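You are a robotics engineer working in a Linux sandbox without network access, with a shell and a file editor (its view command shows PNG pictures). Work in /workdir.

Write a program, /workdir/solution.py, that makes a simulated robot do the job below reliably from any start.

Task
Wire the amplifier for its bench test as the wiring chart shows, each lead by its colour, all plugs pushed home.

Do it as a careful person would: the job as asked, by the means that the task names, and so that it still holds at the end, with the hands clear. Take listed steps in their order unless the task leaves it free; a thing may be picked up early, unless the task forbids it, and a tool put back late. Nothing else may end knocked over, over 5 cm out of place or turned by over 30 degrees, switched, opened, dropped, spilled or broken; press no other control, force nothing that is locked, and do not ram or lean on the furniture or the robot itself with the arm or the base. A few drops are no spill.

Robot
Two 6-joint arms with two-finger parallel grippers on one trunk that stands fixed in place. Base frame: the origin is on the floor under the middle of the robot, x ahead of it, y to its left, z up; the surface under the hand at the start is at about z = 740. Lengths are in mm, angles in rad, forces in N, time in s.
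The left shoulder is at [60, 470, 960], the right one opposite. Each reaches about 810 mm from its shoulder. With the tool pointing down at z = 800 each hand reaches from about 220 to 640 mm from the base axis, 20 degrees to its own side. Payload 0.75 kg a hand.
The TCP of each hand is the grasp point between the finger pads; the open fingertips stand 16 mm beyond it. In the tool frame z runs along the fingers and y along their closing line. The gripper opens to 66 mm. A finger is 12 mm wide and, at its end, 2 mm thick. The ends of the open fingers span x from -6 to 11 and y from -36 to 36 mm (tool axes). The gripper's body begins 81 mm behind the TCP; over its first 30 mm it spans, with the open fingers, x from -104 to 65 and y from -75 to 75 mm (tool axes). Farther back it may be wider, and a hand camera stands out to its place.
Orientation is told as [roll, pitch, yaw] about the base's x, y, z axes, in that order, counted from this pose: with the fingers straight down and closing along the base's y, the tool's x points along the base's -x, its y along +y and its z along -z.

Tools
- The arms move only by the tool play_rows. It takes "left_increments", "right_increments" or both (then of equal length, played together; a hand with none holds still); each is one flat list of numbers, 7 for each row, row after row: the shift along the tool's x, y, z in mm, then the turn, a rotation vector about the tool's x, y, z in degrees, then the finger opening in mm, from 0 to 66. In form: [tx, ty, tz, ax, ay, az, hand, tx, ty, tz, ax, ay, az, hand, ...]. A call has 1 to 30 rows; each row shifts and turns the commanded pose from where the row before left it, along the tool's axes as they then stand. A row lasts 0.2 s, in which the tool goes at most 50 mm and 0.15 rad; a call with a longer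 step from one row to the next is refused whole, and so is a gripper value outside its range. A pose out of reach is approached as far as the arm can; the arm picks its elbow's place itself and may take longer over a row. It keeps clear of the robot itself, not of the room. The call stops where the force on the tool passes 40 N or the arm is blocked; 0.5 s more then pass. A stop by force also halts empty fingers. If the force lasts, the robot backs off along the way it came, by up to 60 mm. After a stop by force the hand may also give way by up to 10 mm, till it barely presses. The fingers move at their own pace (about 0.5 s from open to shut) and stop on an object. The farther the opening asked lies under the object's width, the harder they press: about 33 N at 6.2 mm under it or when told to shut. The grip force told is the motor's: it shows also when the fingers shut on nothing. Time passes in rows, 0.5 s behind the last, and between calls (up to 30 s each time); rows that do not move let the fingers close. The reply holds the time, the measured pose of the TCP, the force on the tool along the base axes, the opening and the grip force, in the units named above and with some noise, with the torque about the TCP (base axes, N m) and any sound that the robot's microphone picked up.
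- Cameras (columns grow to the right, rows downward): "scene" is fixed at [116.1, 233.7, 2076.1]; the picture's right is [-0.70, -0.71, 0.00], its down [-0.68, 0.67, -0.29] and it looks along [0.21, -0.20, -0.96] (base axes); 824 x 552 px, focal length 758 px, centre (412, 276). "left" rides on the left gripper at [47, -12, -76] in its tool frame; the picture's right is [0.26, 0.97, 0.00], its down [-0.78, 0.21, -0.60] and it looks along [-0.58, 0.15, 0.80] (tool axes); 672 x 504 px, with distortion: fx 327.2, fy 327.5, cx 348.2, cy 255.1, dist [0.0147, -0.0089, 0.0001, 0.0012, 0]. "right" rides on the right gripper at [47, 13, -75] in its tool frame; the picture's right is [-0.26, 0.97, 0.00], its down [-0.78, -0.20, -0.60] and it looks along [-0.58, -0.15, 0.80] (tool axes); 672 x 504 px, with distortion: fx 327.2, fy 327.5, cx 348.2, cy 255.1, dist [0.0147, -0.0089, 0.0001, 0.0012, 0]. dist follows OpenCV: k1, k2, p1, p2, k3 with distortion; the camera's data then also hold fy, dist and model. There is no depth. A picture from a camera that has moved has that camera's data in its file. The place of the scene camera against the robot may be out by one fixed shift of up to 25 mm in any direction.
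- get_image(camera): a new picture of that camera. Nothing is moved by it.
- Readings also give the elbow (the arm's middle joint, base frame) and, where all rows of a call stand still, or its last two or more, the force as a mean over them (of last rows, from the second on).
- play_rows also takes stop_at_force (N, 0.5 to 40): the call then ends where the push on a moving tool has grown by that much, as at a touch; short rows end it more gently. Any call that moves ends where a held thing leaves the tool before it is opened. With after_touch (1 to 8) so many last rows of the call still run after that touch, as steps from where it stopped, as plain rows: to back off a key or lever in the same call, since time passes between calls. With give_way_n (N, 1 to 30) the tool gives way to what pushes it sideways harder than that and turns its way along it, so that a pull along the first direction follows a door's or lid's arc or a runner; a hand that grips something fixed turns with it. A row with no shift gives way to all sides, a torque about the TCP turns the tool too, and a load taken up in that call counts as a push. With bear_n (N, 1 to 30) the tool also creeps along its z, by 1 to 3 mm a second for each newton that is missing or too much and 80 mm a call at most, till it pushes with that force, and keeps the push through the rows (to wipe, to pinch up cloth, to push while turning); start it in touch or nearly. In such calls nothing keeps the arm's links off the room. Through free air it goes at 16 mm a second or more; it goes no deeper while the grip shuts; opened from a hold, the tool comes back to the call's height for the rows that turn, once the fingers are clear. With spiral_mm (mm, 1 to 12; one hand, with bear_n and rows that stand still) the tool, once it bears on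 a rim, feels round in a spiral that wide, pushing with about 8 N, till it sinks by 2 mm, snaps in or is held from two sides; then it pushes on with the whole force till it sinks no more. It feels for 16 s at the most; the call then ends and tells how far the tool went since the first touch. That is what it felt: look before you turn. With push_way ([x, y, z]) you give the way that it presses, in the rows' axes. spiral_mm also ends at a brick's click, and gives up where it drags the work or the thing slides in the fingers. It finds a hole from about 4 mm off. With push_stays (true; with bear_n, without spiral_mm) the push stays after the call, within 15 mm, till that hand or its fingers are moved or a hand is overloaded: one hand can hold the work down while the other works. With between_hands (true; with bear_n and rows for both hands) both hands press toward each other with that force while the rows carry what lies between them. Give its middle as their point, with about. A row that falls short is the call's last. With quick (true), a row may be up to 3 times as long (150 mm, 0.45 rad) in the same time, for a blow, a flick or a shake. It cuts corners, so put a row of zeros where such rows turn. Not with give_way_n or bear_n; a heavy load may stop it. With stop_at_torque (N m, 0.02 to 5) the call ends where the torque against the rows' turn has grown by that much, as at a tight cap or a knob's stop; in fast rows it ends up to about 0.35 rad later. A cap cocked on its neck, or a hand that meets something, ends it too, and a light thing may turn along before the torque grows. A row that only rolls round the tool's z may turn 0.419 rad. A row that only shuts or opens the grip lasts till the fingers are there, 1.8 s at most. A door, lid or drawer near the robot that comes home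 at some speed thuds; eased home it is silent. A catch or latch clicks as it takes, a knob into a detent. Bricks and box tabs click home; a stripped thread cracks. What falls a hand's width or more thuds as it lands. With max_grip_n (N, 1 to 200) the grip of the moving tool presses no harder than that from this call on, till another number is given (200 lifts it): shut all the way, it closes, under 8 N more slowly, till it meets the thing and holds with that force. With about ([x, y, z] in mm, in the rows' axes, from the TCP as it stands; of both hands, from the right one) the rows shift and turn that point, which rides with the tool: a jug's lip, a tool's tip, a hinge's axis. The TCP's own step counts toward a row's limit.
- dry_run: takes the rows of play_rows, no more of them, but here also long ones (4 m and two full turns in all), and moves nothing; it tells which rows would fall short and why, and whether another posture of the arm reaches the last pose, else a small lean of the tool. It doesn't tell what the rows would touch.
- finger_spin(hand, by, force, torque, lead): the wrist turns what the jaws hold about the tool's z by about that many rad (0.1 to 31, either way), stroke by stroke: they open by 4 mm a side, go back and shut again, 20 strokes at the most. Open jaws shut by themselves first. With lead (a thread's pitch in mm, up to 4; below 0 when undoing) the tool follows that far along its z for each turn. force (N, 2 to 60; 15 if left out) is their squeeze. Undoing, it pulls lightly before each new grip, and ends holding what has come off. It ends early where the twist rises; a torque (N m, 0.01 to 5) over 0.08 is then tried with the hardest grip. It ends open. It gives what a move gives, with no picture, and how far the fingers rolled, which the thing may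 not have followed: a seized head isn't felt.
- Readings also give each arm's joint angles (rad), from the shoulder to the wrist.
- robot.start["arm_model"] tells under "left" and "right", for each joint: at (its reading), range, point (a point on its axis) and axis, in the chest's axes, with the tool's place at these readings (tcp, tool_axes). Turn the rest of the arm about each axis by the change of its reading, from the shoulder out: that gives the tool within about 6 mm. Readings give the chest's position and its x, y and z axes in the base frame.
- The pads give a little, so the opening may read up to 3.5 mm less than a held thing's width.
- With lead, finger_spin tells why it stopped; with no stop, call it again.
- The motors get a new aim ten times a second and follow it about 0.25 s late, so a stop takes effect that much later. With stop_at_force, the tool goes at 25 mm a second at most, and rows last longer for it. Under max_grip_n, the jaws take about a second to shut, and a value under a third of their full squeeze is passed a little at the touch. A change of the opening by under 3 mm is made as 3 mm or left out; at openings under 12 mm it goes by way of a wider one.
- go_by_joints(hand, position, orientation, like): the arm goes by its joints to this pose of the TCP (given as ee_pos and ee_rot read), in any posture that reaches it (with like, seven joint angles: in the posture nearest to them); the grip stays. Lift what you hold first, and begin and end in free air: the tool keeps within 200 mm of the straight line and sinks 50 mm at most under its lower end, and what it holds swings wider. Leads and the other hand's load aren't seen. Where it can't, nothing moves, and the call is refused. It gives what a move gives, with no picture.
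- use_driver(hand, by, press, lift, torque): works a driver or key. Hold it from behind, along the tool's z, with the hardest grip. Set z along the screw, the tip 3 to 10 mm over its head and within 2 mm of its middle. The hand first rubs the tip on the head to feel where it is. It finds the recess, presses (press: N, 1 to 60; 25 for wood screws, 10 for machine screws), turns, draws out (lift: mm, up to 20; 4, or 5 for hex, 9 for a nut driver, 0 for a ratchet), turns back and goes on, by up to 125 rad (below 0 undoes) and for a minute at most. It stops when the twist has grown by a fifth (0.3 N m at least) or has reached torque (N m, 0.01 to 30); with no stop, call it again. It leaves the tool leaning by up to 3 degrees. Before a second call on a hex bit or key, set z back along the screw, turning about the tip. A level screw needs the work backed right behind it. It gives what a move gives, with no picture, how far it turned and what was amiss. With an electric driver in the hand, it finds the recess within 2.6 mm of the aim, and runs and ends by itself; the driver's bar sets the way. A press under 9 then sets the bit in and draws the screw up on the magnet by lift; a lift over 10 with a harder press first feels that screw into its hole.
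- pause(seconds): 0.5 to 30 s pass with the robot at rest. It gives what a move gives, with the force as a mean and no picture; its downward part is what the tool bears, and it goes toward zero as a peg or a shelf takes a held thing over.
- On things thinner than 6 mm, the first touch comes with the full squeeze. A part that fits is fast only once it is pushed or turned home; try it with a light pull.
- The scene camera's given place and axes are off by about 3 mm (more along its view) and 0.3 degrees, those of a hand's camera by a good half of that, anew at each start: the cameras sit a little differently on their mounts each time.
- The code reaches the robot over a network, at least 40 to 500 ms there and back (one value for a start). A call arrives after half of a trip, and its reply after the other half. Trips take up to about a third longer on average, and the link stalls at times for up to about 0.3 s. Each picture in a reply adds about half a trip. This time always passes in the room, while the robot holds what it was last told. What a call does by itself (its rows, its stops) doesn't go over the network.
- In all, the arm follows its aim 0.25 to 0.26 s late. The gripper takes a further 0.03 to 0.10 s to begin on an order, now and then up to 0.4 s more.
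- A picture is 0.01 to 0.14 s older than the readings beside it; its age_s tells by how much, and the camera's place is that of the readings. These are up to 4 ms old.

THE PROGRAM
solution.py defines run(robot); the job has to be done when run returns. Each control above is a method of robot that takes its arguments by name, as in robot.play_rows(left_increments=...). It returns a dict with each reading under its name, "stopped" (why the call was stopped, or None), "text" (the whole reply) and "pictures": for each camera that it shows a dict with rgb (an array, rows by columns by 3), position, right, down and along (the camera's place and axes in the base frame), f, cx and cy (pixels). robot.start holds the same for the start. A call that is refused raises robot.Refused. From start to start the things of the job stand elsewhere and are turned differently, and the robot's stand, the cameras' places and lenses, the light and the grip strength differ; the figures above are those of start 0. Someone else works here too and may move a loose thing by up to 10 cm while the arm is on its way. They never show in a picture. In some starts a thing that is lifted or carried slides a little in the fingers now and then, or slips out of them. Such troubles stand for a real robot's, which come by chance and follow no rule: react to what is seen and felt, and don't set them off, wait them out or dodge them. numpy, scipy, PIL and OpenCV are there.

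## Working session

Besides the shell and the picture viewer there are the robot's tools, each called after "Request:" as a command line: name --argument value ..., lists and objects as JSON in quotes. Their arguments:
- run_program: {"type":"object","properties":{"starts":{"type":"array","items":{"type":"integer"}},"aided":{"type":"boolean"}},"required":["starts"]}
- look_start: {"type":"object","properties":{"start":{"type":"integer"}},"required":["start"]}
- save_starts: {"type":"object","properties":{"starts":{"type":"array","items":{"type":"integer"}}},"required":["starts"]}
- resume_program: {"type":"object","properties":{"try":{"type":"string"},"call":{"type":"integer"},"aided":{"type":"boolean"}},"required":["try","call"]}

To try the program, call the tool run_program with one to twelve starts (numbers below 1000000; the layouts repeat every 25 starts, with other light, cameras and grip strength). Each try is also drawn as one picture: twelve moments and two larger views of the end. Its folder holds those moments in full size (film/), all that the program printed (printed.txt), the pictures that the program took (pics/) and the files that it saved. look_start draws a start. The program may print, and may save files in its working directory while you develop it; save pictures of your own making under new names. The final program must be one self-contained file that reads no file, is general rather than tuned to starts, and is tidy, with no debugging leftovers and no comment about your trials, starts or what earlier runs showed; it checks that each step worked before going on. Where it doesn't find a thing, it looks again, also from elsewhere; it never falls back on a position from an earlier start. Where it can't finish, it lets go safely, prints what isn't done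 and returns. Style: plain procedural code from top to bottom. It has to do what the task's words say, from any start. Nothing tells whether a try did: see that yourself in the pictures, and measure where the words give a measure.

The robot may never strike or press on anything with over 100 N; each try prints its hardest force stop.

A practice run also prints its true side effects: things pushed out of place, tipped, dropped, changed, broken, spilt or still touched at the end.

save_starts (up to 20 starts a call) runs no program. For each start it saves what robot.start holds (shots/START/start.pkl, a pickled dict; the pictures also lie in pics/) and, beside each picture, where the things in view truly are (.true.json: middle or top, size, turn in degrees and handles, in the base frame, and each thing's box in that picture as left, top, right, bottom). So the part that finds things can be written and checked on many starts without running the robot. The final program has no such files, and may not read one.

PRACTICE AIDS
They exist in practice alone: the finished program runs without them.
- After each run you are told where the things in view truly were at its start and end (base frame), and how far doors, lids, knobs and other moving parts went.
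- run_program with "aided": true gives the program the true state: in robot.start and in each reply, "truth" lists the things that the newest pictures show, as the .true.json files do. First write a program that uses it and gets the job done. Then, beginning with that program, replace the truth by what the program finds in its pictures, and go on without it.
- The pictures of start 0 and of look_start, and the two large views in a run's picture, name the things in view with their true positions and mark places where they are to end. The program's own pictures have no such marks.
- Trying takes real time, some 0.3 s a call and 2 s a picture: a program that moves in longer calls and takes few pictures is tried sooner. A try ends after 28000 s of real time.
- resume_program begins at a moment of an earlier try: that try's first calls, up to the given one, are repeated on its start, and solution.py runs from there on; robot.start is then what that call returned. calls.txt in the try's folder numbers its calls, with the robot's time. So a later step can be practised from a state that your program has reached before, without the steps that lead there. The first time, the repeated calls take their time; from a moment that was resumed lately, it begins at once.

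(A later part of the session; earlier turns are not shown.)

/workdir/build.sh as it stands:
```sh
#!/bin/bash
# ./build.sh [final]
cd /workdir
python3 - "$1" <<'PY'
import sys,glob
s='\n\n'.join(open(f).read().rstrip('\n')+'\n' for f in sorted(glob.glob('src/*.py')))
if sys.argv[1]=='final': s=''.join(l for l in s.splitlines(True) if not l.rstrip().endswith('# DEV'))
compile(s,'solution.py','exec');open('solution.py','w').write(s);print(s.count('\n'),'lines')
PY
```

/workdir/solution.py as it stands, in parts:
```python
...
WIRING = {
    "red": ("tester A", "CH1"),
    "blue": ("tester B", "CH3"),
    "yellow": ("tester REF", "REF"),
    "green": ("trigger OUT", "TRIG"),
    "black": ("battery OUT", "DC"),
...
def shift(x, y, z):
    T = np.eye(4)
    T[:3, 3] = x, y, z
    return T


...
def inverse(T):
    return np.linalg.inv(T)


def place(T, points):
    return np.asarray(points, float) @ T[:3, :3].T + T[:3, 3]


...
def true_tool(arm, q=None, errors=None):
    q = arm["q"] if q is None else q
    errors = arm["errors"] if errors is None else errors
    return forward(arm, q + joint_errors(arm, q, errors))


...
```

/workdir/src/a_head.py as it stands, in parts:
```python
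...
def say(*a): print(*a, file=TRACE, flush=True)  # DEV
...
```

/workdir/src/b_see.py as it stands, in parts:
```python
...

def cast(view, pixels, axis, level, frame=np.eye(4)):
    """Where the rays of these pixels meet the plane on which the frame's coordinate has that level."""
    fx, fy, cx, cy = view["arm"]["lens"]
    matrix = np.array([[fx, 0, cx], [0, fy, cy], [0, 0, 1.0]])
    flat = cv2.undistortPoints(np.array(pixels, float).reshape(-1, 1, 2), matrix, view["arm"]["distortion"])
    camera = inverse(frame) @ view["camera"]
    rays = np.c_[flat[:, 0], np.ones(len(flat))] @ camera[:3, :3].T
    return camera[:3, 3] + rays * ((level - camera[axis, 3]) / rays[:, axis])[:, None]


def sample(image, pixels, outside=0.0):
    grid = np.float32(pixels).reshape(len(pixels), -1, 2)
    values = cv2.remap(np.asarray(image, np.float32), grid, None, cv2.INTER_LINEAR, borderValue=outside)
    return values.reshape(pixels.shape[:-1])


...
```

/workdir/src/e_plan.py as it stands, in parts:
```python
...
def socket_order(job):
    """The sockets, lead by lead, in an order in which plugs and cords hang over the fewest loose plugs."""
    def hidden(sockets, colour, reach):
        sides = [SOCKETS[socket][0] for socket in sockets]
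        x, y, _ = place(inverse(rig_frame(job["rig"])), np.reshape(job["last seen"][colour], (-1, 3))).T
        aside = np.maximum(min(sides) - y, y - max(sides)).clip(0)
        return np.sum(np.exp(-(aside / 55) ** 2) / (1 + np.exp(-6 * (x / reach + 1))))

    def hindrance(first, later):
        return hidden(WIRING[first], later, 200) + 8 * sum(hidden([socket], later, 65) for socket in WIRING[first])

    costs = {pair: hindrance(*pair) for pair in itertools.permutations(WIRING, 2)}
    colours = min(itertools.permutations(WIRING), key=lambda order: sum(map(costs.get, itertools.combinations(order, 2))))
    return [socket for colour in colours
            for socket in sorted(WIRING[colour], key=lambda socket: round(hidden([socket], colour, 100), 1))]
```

```bash
cd /workdir && sed -n 1230,1600p solution.py
```

```text
    square = shift(x, 0, z) @ turn(1, np.arctan2(-held[2, 0], held[0, 0])) @ shift(BODY / 2, 0, 0)
    return square @ inverse(unrolled(held)) @ held


def come_down(job, arm, goal, distances):
    """Near a pose along the fingers in steps; gives how far the tool ends from the last step's place."""
    for distance in distances:
        glide(job, arm, goal @ shift(0, 0, -distance))
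    off = place(inverse(goal @ shift(0, 0, -distance)), true_tool(arm)[:3, 3])
    return off


def take_hold(job, arm, T, colour, goal, grip):
    """Come down the last stretch on a plug and grip it."""
    for distances in ((10, 4, 0), (0,), (0,)):
        x, y, z = come_down(job, arm, goal, distances)
        if z < -4.5 or (z > -2 and abs(y) < 3 and abs(x) < 3):
            break
    if z < -3:
        raise Setback(f"something is in the fingers' way at the {colour} plug")
    if abs(grip["roll"]) > 15:  # narrowed fingers go deeper before the lower one meets the table
        snug = dict(grip, opening=2 * PLUGS[colour][0] + 3, height=grip["height"] - 2.5)
        set_fingers(job, arm, snug["opening"])
        come_down(job, arm, grip_pose(T, colour, snug), (0,))
    set_fingers(job, arm, 0)
    if not 0.8 < arm["gap"] / (2 * PLUGS[colour][0]) < 1.16:
        raise Setback(f"the fingers didn't close on the {colour} plug alone")
    pose = seat(inverse(true_tool(arm)) @ T)
    arm["held"] = {"colour": colour, "pose": pose, "blind": True, "socket": None}


def hover(job, plan, colour):
    """Look at a plug from over its grip; gives its sightings with the new one."""
    arm, expected = plan["arm"], plan["plug"][-1]["pose"]
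    arm["opening"] = plan["grip"]["opening"]
    travel(job, arm, grip_pose(expected, colour, plan["grip"]) @ shift(0, 0, -HOVER))
    view = look(job, arm)
    T = min(find_plugs(job, view, colour), key=lambda T: apart(T, expected), default=None)
    if T is None or apart(T, expected) > 18:
        raise Setback(f"the {colour} plug isn't where it was")
    return plan["plug"] + [sighting(view, T, colour)]


def pick(job, plan, colour):
    """Come down on a plug, looking once more on the way, grip it and lift it from under other cords."""
    arm, grip, seen = plan["arm"], plan["grip"], plan["plug"][-1]
    come_down(job, arm, grip_pose(seen["pose"], colour, grip), (33, 18))
    T, agreement = fit_plug(look(job, arm), colour, seen["pose"], (3, 3, 1.5, 6, 2, 5), 3.0)
    if agreement < 0.45:
        raise Setback(f"the {colour} plug isn't where it was")
    goal = grip_pose(T, colour, grip)
    take_hold(job, arm, T, colour, goal, grip)
    arm["taken at"] = true_tool(arm)
    back = shift(*-40 * T[:2, 0], 5) @ goal
    if is_crossed(seen, colour, grip["along"]) and strain(job, arm, back, 14) < AWKWARD:
        glide(job, arm, back, back @ shift(0, 0, -HOVER), step=12)
    else:
        glide(job, arm, goal @ shift(0, 0, -HOVER))


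def let_go(job, arm):
    """Open the fingers a little and draw them back."""
    arm["held"] = None
    set_fingers(job, arm, min(max(arm["gap"] + 10, 22), OPEN))
    glide(job, arm, true_tool(arm) @ shift(0, 0, -HOVER))


def lay_down(job, arm, goal):
    travel(job, arm, goal @ shift(0, 0, -HOVER))
    come_down(job, arm, goal, (22, 8, 1.5))
    let_go(job, arm)


def wedge_apart(job, colour, seam):
    """Set the shut fingers between two plugs, and push one aside: toward the boxes, where cords go slack."""
    grips = [dict(new_grip(colour, tilt, BODY / 2, 0, flip, 3.0), opening=0) for tilt in (10, 25) for flip in (0, 1)]
    ways = itertools.product(job["arms"].values(), [grip_pose(seam, colour, grip) for grip in grips])
    arm, goal = min(ways, key=lambda way: strain(job, *way, PARTING))
    if strain(job, arm, goal, PARTING) == np.inf:
        raise Setback(f"the {colour} plugs can't be parted")
    arm["opening"], pushed = 0.0, goal @ shift(0, np.copysign(PARTING, goal[0, 1]), 0)
    travel(job, arm, goal @ shift(0, 0, -HOVER))
    for aside in (0, 3, -3):
        if come_down(job, arm, goal @ shift(0, aside, 0), (30, 16, 8, 2))[2] > -3:
            return glide(job, arm, pushed, pushed @ shift(0, 0, -HOVER), step=8)
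    raise Setback(f"the fingers don't get between the {colour} plugs")


# ---------------------------------------------------------------- plugging in

def measure_held(job, arm, doubt, margin):
    """Measure the plug in the fingers, keeping its last pose unless another fits better by the margin.

    Gives the picture, with that plug masked out, and how well the plug's outline agrees.
    """
    held, view = arm["held"], look(job, arm)
    view["blind"] = held["blind"] = view["blind"] & held["blind"]
    colour, expected = held["colour"], true_tool(arm) @ held["pose"]
    T, agreement = fit_plug(view, colour, expected, doubt, 3.0)
    bar = agreement + margin
    for slide, pitch in itertools.product((0, -5, 5), np.radians([0, -9, 9, -18, 18])):
        if max(agreement, bar) > 0.95:
            break
        start = expected @ shift(slide - BODY / 2, 0, 0) @ turn(1, pitch) @ shift(BODY / 2, 0, 0)
        other, likeness = fit_plug(view, colour, start, HELD_DOUBT, 3.0)
        if likeness > bar:
            T, agreement, bar = other, likeness, likeness + 0.03
    held["pose"] = inverse(true_tool(arm)) @ T
    view["blind"] = view["blind"] | grow(silhouette(view, plug_shape(T, colour)), 2)
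    return view, agreement


def pin_tip(arm):
    """The frame of the held pin's tip, in the tool's frame."""
    return unrolled(arm["held"]["pose"]) @ shift(PLUGS[arm["held"]["colour"]][2], 0, 0)


def pin_depth(arm, target):
    return (inverse(target) @ true_tool(arm) @ pin_tip(arm))[0, 3]


def pin_at(arm, target, depth):
    """The tool's pose with the pin's tip at that depth in the socket."""
    return target @ shift(depth, 0, 0) @ inverse(pin_tip(arm))


def step_in(job, arm, target, depth, force=None):
    """One small step along the socket's axis; errors of direction are taken out by halves."""
    askew = untwist(inverse(target) @ true_tool(arm) @ pin_tip(arm))[3:]
    q = readings_for(arm, target @ twist([depth, 0, 0, *askew / 2]) @ inverse(pin_tip(arm)))
    drive(job, arm, [q], None if force is None else force * target[:3, 0])
    if arm["gap"] < 9:
        raise Setback("the plug has slipped")


def aim_at_socket(job, arm, socket):
    """Bring the pin before its socket from above the other cords; gives the socket as this hand sees it."""
    cost, roll = best_roll(job, arm, unrolled(arm["held"]["pose"]), socket)
    if cost == np.inf:
        raise Setback("the plug lies badly in the fingers")
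    target = socket_frame(job, socket) @ turn(0, roll)
    travel(job, arm, shift(0, 0, 35) @ pin_at(arm, target, -42))
    glide(job, arm, shift(0, 0, 3) @ pin_at(arm, target, -31))
    for depth in (-22, -15):
        step_in(job, arm, target, depth)
    view, _ = measure_held(job, arm, np.full(6, 0.15), 0.15)
    y = SOCKETS[socket][0]
    likeness, found = match_patch(job, view, rig_frame(job["rig"]), (y, 0, 6, 6), 4, share=0.6)
    return rig_frame(job["rig"]) @ shift(*found) @ turn(0, roll) if likeness > 0.65 else target


def has_snapped(job, arm):
    return job["sounds"][arm["held"]["heard"]:][-1:] == ["snap"]


def press_on(job, arm, target):
    """Press a plug that has snapped till it sinks no more, as it may snap short of its seat."""
    for _ in range(3):
        depth = pin_depth(arm, target)
        if np.linalg.norm(arm["force"]) < 29:
            step_in(job, arm, target, depth + 1.5, 12.5)
        if pin_depth(arm, target) < depth + 0.5:
            break


def push_home(job, arm, socket, target):
    """Push ever harder, rocking a plug that sticks, and let go once it snaps; gives whether it did."""
    arm["held"].update(socket=socket, target=target, heard=len(job["sounds"]))
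    force, lead, rocking = 2.5, 2, itertools.cycle(np.radians([2.5, -2.5, 5, -5]))
    for _ in range(30):
        depth, felt = pin_depth(arm, target), np.linalg.norm(arm["force"])
        if force > (13 if depth < 2.5 else 29) or (felt > 37.5 and lead == 0):
            break
        if felt > 31:  # a stretched arm is stiff along itself, so that its lead loads the pin sideways
            lead = max(lead - 1, 0)
        sticks = force > 15 and depth < PLUGS[COLOURS[socket]][2] - 7
        step_in(job, arm, target @ turn(1, next(rocking) if sticks else 0.0), depth + lead, force)
        if has_snapped(job, arm):
            press_on(job, arm, target)
            break
        if pin_depth(arm, target) < depth + 1.2:
            force += 3.3 if force < 17 else 1.5 if sticks else 2.5
    step_in(job, arm, target, pin_depth(arm, target) + 0.3, 2.0)
    if not has_snapped(job, arm):
        return False
    job["plugged"].add(socket)
    let_go(job, arm)
    return True


def draw_back(job, arm, depth):
    """Take the pin straight out of its socket."""
    target = arm["held"]["target"]
    glide(job, arm, pin_at(arm, target, min(depth, pin_depth(arm, target))), step=5)
    arm["held"]["socket"] = None


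def plug_in(job, arm, socket):
    """Put the held plug into the socket, feeling round for the hole if the pin meets the rim."""
    for _ in range(2):
        if measure_held(job, arm, HELD_DOUBT, 0.08)[1] < 0.4:
            raise Setback(f"the {COLOURS[socket]} plug isn't seen in the fingers")
        hole = aim_at_socket(job, arm, socket)
        for y, z in PROBES:
            target = hole @ shift(0, y, z)
            for depth in (-10.5, -7, -4, -1.5):
                if depth > pin_depth(arm, target) + 1:
                    step_in(job, arm, target, depth)
            if push_home(job, arm, socket, target):
                return
            entered = pin_depth(arm, target) > 4
            draw_back(job, arm, -9)
            if entered:
                break
        glide(job, arm, pin_at(arm, hole, -30), shift(0, 0, 45) @ pin_at(arm, hole, -110))
    raise Setback(f"the {COLOURS[socket]} plug doesn't go into {socket}")


def push_again(job, socket, out):
    """Grip a plug that stands out of its socket by so much, and push it in; the next look tells if it is home."""
    colour, pushes = COLOURS[socket], push_costs(job, socket, (16,))
    if not pushes:
        raise Setback(f"{socket} can't be reached")
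    _, arm, tilt, along = pushes[0]
    grip = new_grip(colour, tilt, along)
    held = inverse(grip_pose(np.eye(4), colour, grip))
    target = socket_frame(job, socket) @ turn(0, best_roll(job, arm, held, socket)[1])
    goal = target @ shift(-out, 0, 0) @ inverse(held)
    arm["opening"] = grip["opening"]
    travel(job, arm, goal @ shift(0, 0, -HOVER))
    come_down(job, arm, goal, (33, 18))
    take_hold(job, arm, goal @ held, colour, goal, grip)
    arm["taken at"] = None
    if not push_home(job, arm, socket, target):
        let_go(job, arm)


# ---------------------------------------------------------------- the job

def wire(job, socket):
    """Put a loose plug of the right colour into the socket, or move it so that it can be taken for that."""
    colour, pushes = COLOURS[socket], push_costs(job, socket, (16, 12, 20, 24))
    plugs = locate(job, colour)
    seam = seam_between(job, plugs, colour)
    if seam is not None and job["wedged"].count(colour) < 3:
        job["wedged"].append(colour)
        job["handled"] += 1
        return wedge_apart(job, colour, seam)
    plan = choose_plan(job, plugs, socket, pushes)
    for last in (False, False, True):
        job["failed grips"].append((middle(plan["plug"][-1]["pose"]), plan["grip"]))
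        plug = hover(job, plan, colour)
        worse = crowding(job, plug, colour, plan["grip"]) - crowding(job, plan["plug"], colour, plan["grip"])
        plan["plug"] = plug
        if worse < 0.5 or last:
            break
        job["failed grips"].pop()
        plan = choose_plan(job, [plug], socket, pushes)
    job["handled"] += 1
    pick(job, plan, colour)
    forget(job, colour, plug[-1]["pose"])
    job["setbacks"] = 0
    if plan["spot"] is None:
        plug_in(job, plan["arm"], socket)
    else:
        lay_down(job, plan["arm"], grip_pose(plan["spot"], colour, plan["grip"]))
        job["last seen"][colour].append(middle(plan["spot"]))
        job["relays"].append(socket)
    job["failed grips"].pop()


def inspect(job, socket):
    """See whether a socket's plug is home, and on that occasion its neighbours'; push one that stands out."""
    looks = 0
    for pose in [socket_frame(job, socket) @ viewpoint(*spot) for spot in SOCKET_VIEWS]:
        arm = min(job["arms"].values(), key=lambda each: strain(job, each, pose, OPEN) + each["parked"] / 2)
        if strain(job, arm, pose, OPEN) > 2:
            continue
        view, looks = look_from(job, arm, pose), looks + 1
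        near = [name for name in job["unsure"] if abs(SOCKETS[name][0] - SOCKETS[socket][0]) < 110]
        outs = {name: plug_in_socket(job, view, name) for name in near}
        for name, out in outs.items():
            if out is not None and out < 1.7:
                job["unsure"].remove(name)
                job["plugged"].add(name)
        if socket not in job["unsure"]:
            return
        if outs[socket] is not None and looks > 1:
            job["plugged"].discard(socket)
            job["handled"] += 1
            return push_again(job, socket, outs[socket])
    job["plugged"].discard(socket)
    job["unsure"].remove(socket)


def recover(job, arm):
    """After a setback: lay down a plug that isn't home, and draw back a hand that is near something.

    A hand that is caught in a cord opens where it took its last plug, as the cords are slack there.
    """
    held, caught, arm["caught"] = arm["held"], arm["caught"], False
    if held and held["socket"]:
        job["unsure"].add(held["socket"])
        if has_snapped(job, arm) or arm["taken at"] is None or arm["gap"] < 9:
            return let_go(job, arm)
        draw_back(job, arm, -30)
    elif caught:
        job["snags"].append(true_tool(arm)[:3, 3])
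    if held and arm["gap"] > 1.5:
        lay_down(job, arm, shift(0, 0, 2) @ arm["taken at"])
    elif caught and arm["taken at"] is not None:
        arm["opening"] = 24.0
        lay_down(job, arm, shift(0, 0, 25) @ arm["taken at"])
    elif held or true_tool(arm)[2, 3] < TABLE + 70:
        let_go(job, arm)


def attempt(job, step, *arguments):
    """Do a step; if it doesn't work out, say why and free the hands. Gives whether it worked."""
    try:
        step(job, *arguments)
        return True
    except (Setback, job["robot"].Refused) as setback:
        print(setback)
        job["setbacks"] += 1
    for arm in job["arms"].values():
        for remedy in (recover, recover, let_go):
            try:
                remedy(job, arm)
                break
            except (Setback, job["robot"].Refused) as setback:
                print(setback)
    return False


def wire_all(job):
    """Plug all sockets, then look them over and mend what is amiss, till a round finds nothing to do."""
    for side, spot in TABLE_VIEWS:
        attempt(job, scan, side, spot, WIRING)
    sockets = socket_order(job)
    for count in range(ROUNDS):
        job["handled"], job["unsure"] = 0, set(sockets) if count else set()
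        for socket in list(SOCKETS) if count else sockets:
            for _ in range(TRIES):
                if socket in job["unsure"]:
                    attempt(job, inspect, socket)
                elif socket in sockets and socket not in job["plugged"]:
                    attempt(job, wire, socket)
        if count and not job["handled"]:
            break


def run(robot):
    drawing, marks = draw_panel()
    job = {"robot": robot, "arms": {side: new_arm(robot.start, side) for side in ("left", "right")},
           "rig": RIG_GUESS.copy(), "drawing": drawing, "marks": marks, "sightings": {"left": [], "right": []},
           "clear": np.zeros(MAP_SIZE, bool), "scopes": {}, "last seen": {colour: [] for colour in WIRING},
           "setbacks": 0, "failed grips": [], "relays": [], "wedged": [], "snags": [],
           "plugged": set(), "unsure": set(), "sounds": []}
    if attempt(job, survey) or attempt(job, survey):
        wire_all(job)
    for arm in job["arms"].values():
        attempt(job, park, arm)
    missing = [f"{colour} in {socket}" for socket, colour in COLOURS.items() if socket not in job["plugged"]]
    print("Not done: " + ", ".join(missing) if missing else "All ten plugs are home.")
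```

```bash
cd /workdir && awk 'length>120{print FILENAME": "FNR": "length}' solution.py; grep -n '"rgb"' solution.py; grep -n 'DEV' src/*.py | head -70; python3 - <<'PY'
import ast,re,collections
s=open('solution.py').read()
t=ast.parse(s)
names=collections.Counter(n.id for n in ast.walk(t) if isinstance(n,ast.Name) and isinstance(n.ctx,ast.Load))
for n in t.body:
    if isinstance(n,(ast.FunctionDef,ast.ClassDef)) and not names[n.name]: print('unused def',n.name)
    if isinstance(n,ast.Assign):
        for x in ast.walk(n.targets[0]):
            if isinstance(x,ast.Name) and not names[x.id]: print('unused const',x.id)
    if isinstance(n,ast.FunctionDef):
        loads={x.id for x in ast.walk(n) if isinstance(x,ast.Name) and isinstance(x.ctx,ast.Load)}
        st={x.id for x in ast.walk(n) if isinstance(x,ast.Name) and isinstance(x.ctx,ast.Store)}|{a.arg for x in ast.walk(n) if isinstance(x,ast.arguments) for a in x.args}
        u=st-loads-{'_'}
        if u: print(n.name,'unused',u)
keys=collections.Counter(re.findall(r'"([a-z ]+)"',s))
print([k for k,v in keys.items() if v==1])
PY
```

```text
solution.py: 1143: 122
252:    rgb = reply["pictures"][arm["side"]]["rgb"]
258:    view = {"arm": arm, "q": arm["q"].copy(), "gap": arm["gap"], "rgb": rgb, "grey": grey}
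src/a_head.py:14:import pickle, time, os  # DEV
src/a_head.py:15:np.set_printoptions(precision=1, suppress=True, linewidth=220)  # DEV
src/a_head.py:16:LOG = []  # DEV
src/a_head.py:17:def say(*a): print(*a, file=TRACE, flush=True)  # DEV
src/a_head.py:18:TRACE = open("trace.txt", "w")  # DEV
src/b_see.py:12:    LOG.append(dict(side=arm["side"], rgb=rgb, q=arm["q"].copy(), gap=arm["gap"], errors=arm["errors"].copy(), rig=job["rig"].copy(), held=arm["held"] and {k: v for k, v in arm["held"].items() if k != "blind"}, tag=job.get("tag"), plugged=set(job["plugged"]))); say("   PIC", len(LOG) - 1, job.get("tag"))  # DEV
src/b_see.py:106:    say("   tips", [np.array(t[-1]) for t in arm["fingertips"].values() if t], [fingertip_pixels(arm, arm["errors"], side) for side in (-1, 1)])  # DEV
src/b_see.py:215:    say("   title", best[0], best[1] is not None and best[1].mean(0))  # DEV
src/b_see.py:280:        say("   marks", len(off), "good", (off < 2.5).sum(), "median %.2f" % np.median(off), "rig", job["rig"] * [1, 1, 1, 57.3], np.degrees(arm["errors"][:10]), arm["errors"][10:13])  # DEV
src/b_see.py:283:    say("   not registered")  # DEV
src/c_plug.py:227:        job.setdefault("dbg", []).append((colour, T, score, agreement))  # DEV
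src/c_plug.py:270:    LOG[-1].setdefault("fits", []).append((colour, T)); say("   in socket", socket, np.array([x, y, z]), "agree %.2f" % agreement)  # DEV
src/d_move.py:11:    job["calls"] = job.get("calls", 0) + 1; job["reply"] = reply  # DEV
src/d_move.py:12:    say(f"     c{job['calls']} {arm['side'][0]} t={reply['clock']:.0f}", true_tool(arm)[:3, 3], "q", np.round(arm["q"] * 100).astype(int), "lag", np.round((posture(arm, arm["aim"]) - arm["q"]) * 1e3).astype(int), "F", reply[arm["side"] + "_contact_force"], "gap", arm["gap"], reply.get("heard") or "", reply["stopped"] or "")  # DEV
src/d_move.py:55:    say("        miss", np.round((postures[-1] - arm["q"]) * 1e3, 1), (arm["way"] * (1 + moving)).astype(int), "sag", arm["sag"] * 1e3, "fr", arm["friction"] * 1e3)  # DEV
src/d_move.py:151:                say("   way", len(vias), way.__name__, len(path))  # DEV
src/e_plan.py:164:    say("== direct", colour, socket, "%.2f" % plan["cost"], "arm" in plan and (plan["arm"]["side"], plan["grip"], "crowd %.2f" % crowding(job, plan["plug"], colour, plan["grip"])))  # DEV
src/e_plan.py:167:        say("== relay %.2f" % relay["cost"], "arm" in relay and (relay["arm"]["side"], relay["grip"], np.r_[middle(relay["spot"]), np.degrees(heading(relay["spot"]))], "crowd %.2f" % crowding(job, relay["plug"], colour, relay["grip"])))  # DEV
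src/f_steps.py:9:            job["tag"] = "survey"  # DEV
src/f_steps.py:35:    job["tag"] = "scan"  # DEV
src/f_steps.py:47:        say("   found", colour, [np.r_[middle(T), np.degrees(heading(T))] for T in poses]); LOG[-1].setdefault("fits", []).extend((colour, T) for T in poses)  # DEV
src/f_steps.py:95:    say("   off", off)  # DEV
src/f_steps.py:121:    job["tag"] = "hover " + colour  # DEV
src/f_steps.py:128:    LOG[-1]["fit"] = (colour, T); say("   hover", untwist(inverse(expected) @ T) * [1, 1, 1, 57, 57, 57])  # DEV
src/f_steps.py:136:    job["tag"] = "near " + colour  # DEV
src/f_steps.py:138:    LOG[-1]["fit"] = (colour, T); say("   near", untwist(inverse(seen["pose"]) @ T) * [1, 1, 1, 57, 57, 57], "agree %.2f" % agreement, middle(T), np.degrees(T[2, :2]))  # DEV
src/f_steps.py:146:        say("   crossed")  # DEV
src/f_steps.py:191:    first, bar = agreement, agreement + margin  # DEV
src/f_steps.py:200:    LOG[-1]["fit"] = (colour, T); say("   held", untwist(inverse(expected) @ T) * [1, 1, 1, 57, 57, 57], "agree %.2f first %.2f" % (agreement, first))  # DEV
src/f_steps.py:225:    say("        pin", (inverse(target) @ true_tool(arm) @ pin_tip(arm))[:3, 3], np.degrees(askew), force)  # DEV
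src/f_steps.py:233:    say("   roll", np.degrees(roll), cost)  # DEV
src/f_steps.py:241:    job["tag"] = "close " + socket  # DEV
src/f_steps.py:245:    say("   socket", likeness, found if found is None else found - [0, y, 0]); LOG[-1]["socket"] = socket, found  # DEV
src/f_steps.py:284:    job["tag"] = "home " + socket; say("   HOME", socket)  # DEV
src/f_steps.py:299:        job["tag"] = "held " + socket  # DEV
src/f_steps.py:310:            say("   FAILED", socket)  # DEV
src/f_steps.py:346:        say("== wedge", middle(seam), np.degrees(heading(seam)))  # DEV
src/f_steps.py:355:        say("   crowding %.2f more %.2f" % (crowding(job, plug, colour, plan["grip"]), worse))  # DEV
src/f_steps.py:381:        job["tag"] = "inspect " + socket  # DEV
src/f_steps.py:428:        say("!! setback", setback)  # DEV
src/f_steps.py:437:                say("!! setback in recovery", setback)  # DEV
src/f_steps.py:446:    say("== order", sockets)  # DEV
src/f_steps.py:466:    try:  # DEV
src/f_steps.py:467:        work(job)  # DEV
src/f_steps.py:468:    finally:  # DEV
src/f_steps.py:469:        pickle.dump(dict(log=[dict(e, rgb=None) for e in LOG], job={k: v for k, v in job.items() if k not in ("robot", "drawing", "reply", "dbg", "scopes")}), open("log.pkl", "wb"))  # DEV
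src/f_steps.py:470:def work(job):  # DEV
unused def cast
['point', 'tcp', 'position', 'down', 'chest position', 'fy', 'cx', 'cy', 'dist', ' ', ' socket', 'lm', 'a cord holds the hand back', 'there is no free way', 'the plug has slipped', 'the plug lies badly in the fingers', 'snap', 'target']
```

```bash
cd /workdir && python3 - <<'PY'
import re
def sub(f,a,b):
    s=open(f).read(); assert s.count(a)==1,(f,a,s.count(a)); open(f,'w').write(s.replace(a,b))
s=open('src/b_see.py').read()
i=s.index('def cast('); j=s.index('def sample(')
open('dev/cast_fn.txt','w').write(s[i:j])
open('src/b_see.py','w').write(s[:i]+s[j:])
sub('src/b_see.py','"gap": arm["gap"], "rgb": rgb, "grey": grey}','"grey": grey}')
sub('src/f_steps.py','''    off = place(inverse(goal @ shift(0, 0, -distance)), true_tool(arm)[:3, 3])
    say("   off", off)  # DEV
    return off
''','''    say("   off", place(inverse(goal @ shift(0, 0, -distance)), true_tool(arm)[:3, 3]))  # DEV
    return place(inverse(goal @ shift(0, 0, -distance)), true_tool(arm)[:3, 3])
''')
sub('src/e_plan.py','''    colours = min(itertools.permutations(WIRING), key=lambda order: sum(map(costs.get, itertools.combinations(order, 2))))
''','''    colours = min(itertools.permutations(WIRING),
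                  key=lambda order: sum(map(costs.get, itertools.combinations(order, 2))))
''')
PY
grep -n 'view\["gap"\]\|\["gap"\]' src/*.py | grep -v 'arm\["gap"\]'; grep -n 'cast(' src/*.py; sed -n 186,194p src/f_steps.py; ./build.sh final; awk 'length>120{print FILENAME": "FNR": "length}' solution.py; cp solution.py bak/final_b.py; cp -r src bak/src_final_b; python3 -c "import solution"
```

```text
    held, view = arm["held"], look(job, arm)
    view["blind"] = held["blind"] = view["blind"] & held["blind"]
    colour, expected = held["colour"], true_tool(arm) @ held["pose"]
    T, agreement = fit_plug(view, colour, expected, doubt, 3.0)
    first, bar = agreement, agreement + margin  # DEV
    bar = agreement + margin
    for slide, pitch in itertools.product((0, -5, 5), np.radians([0, -9, 9, -18, 18])):
        if max(agreement, bar) > 0.95:
            break
1584 lines
```

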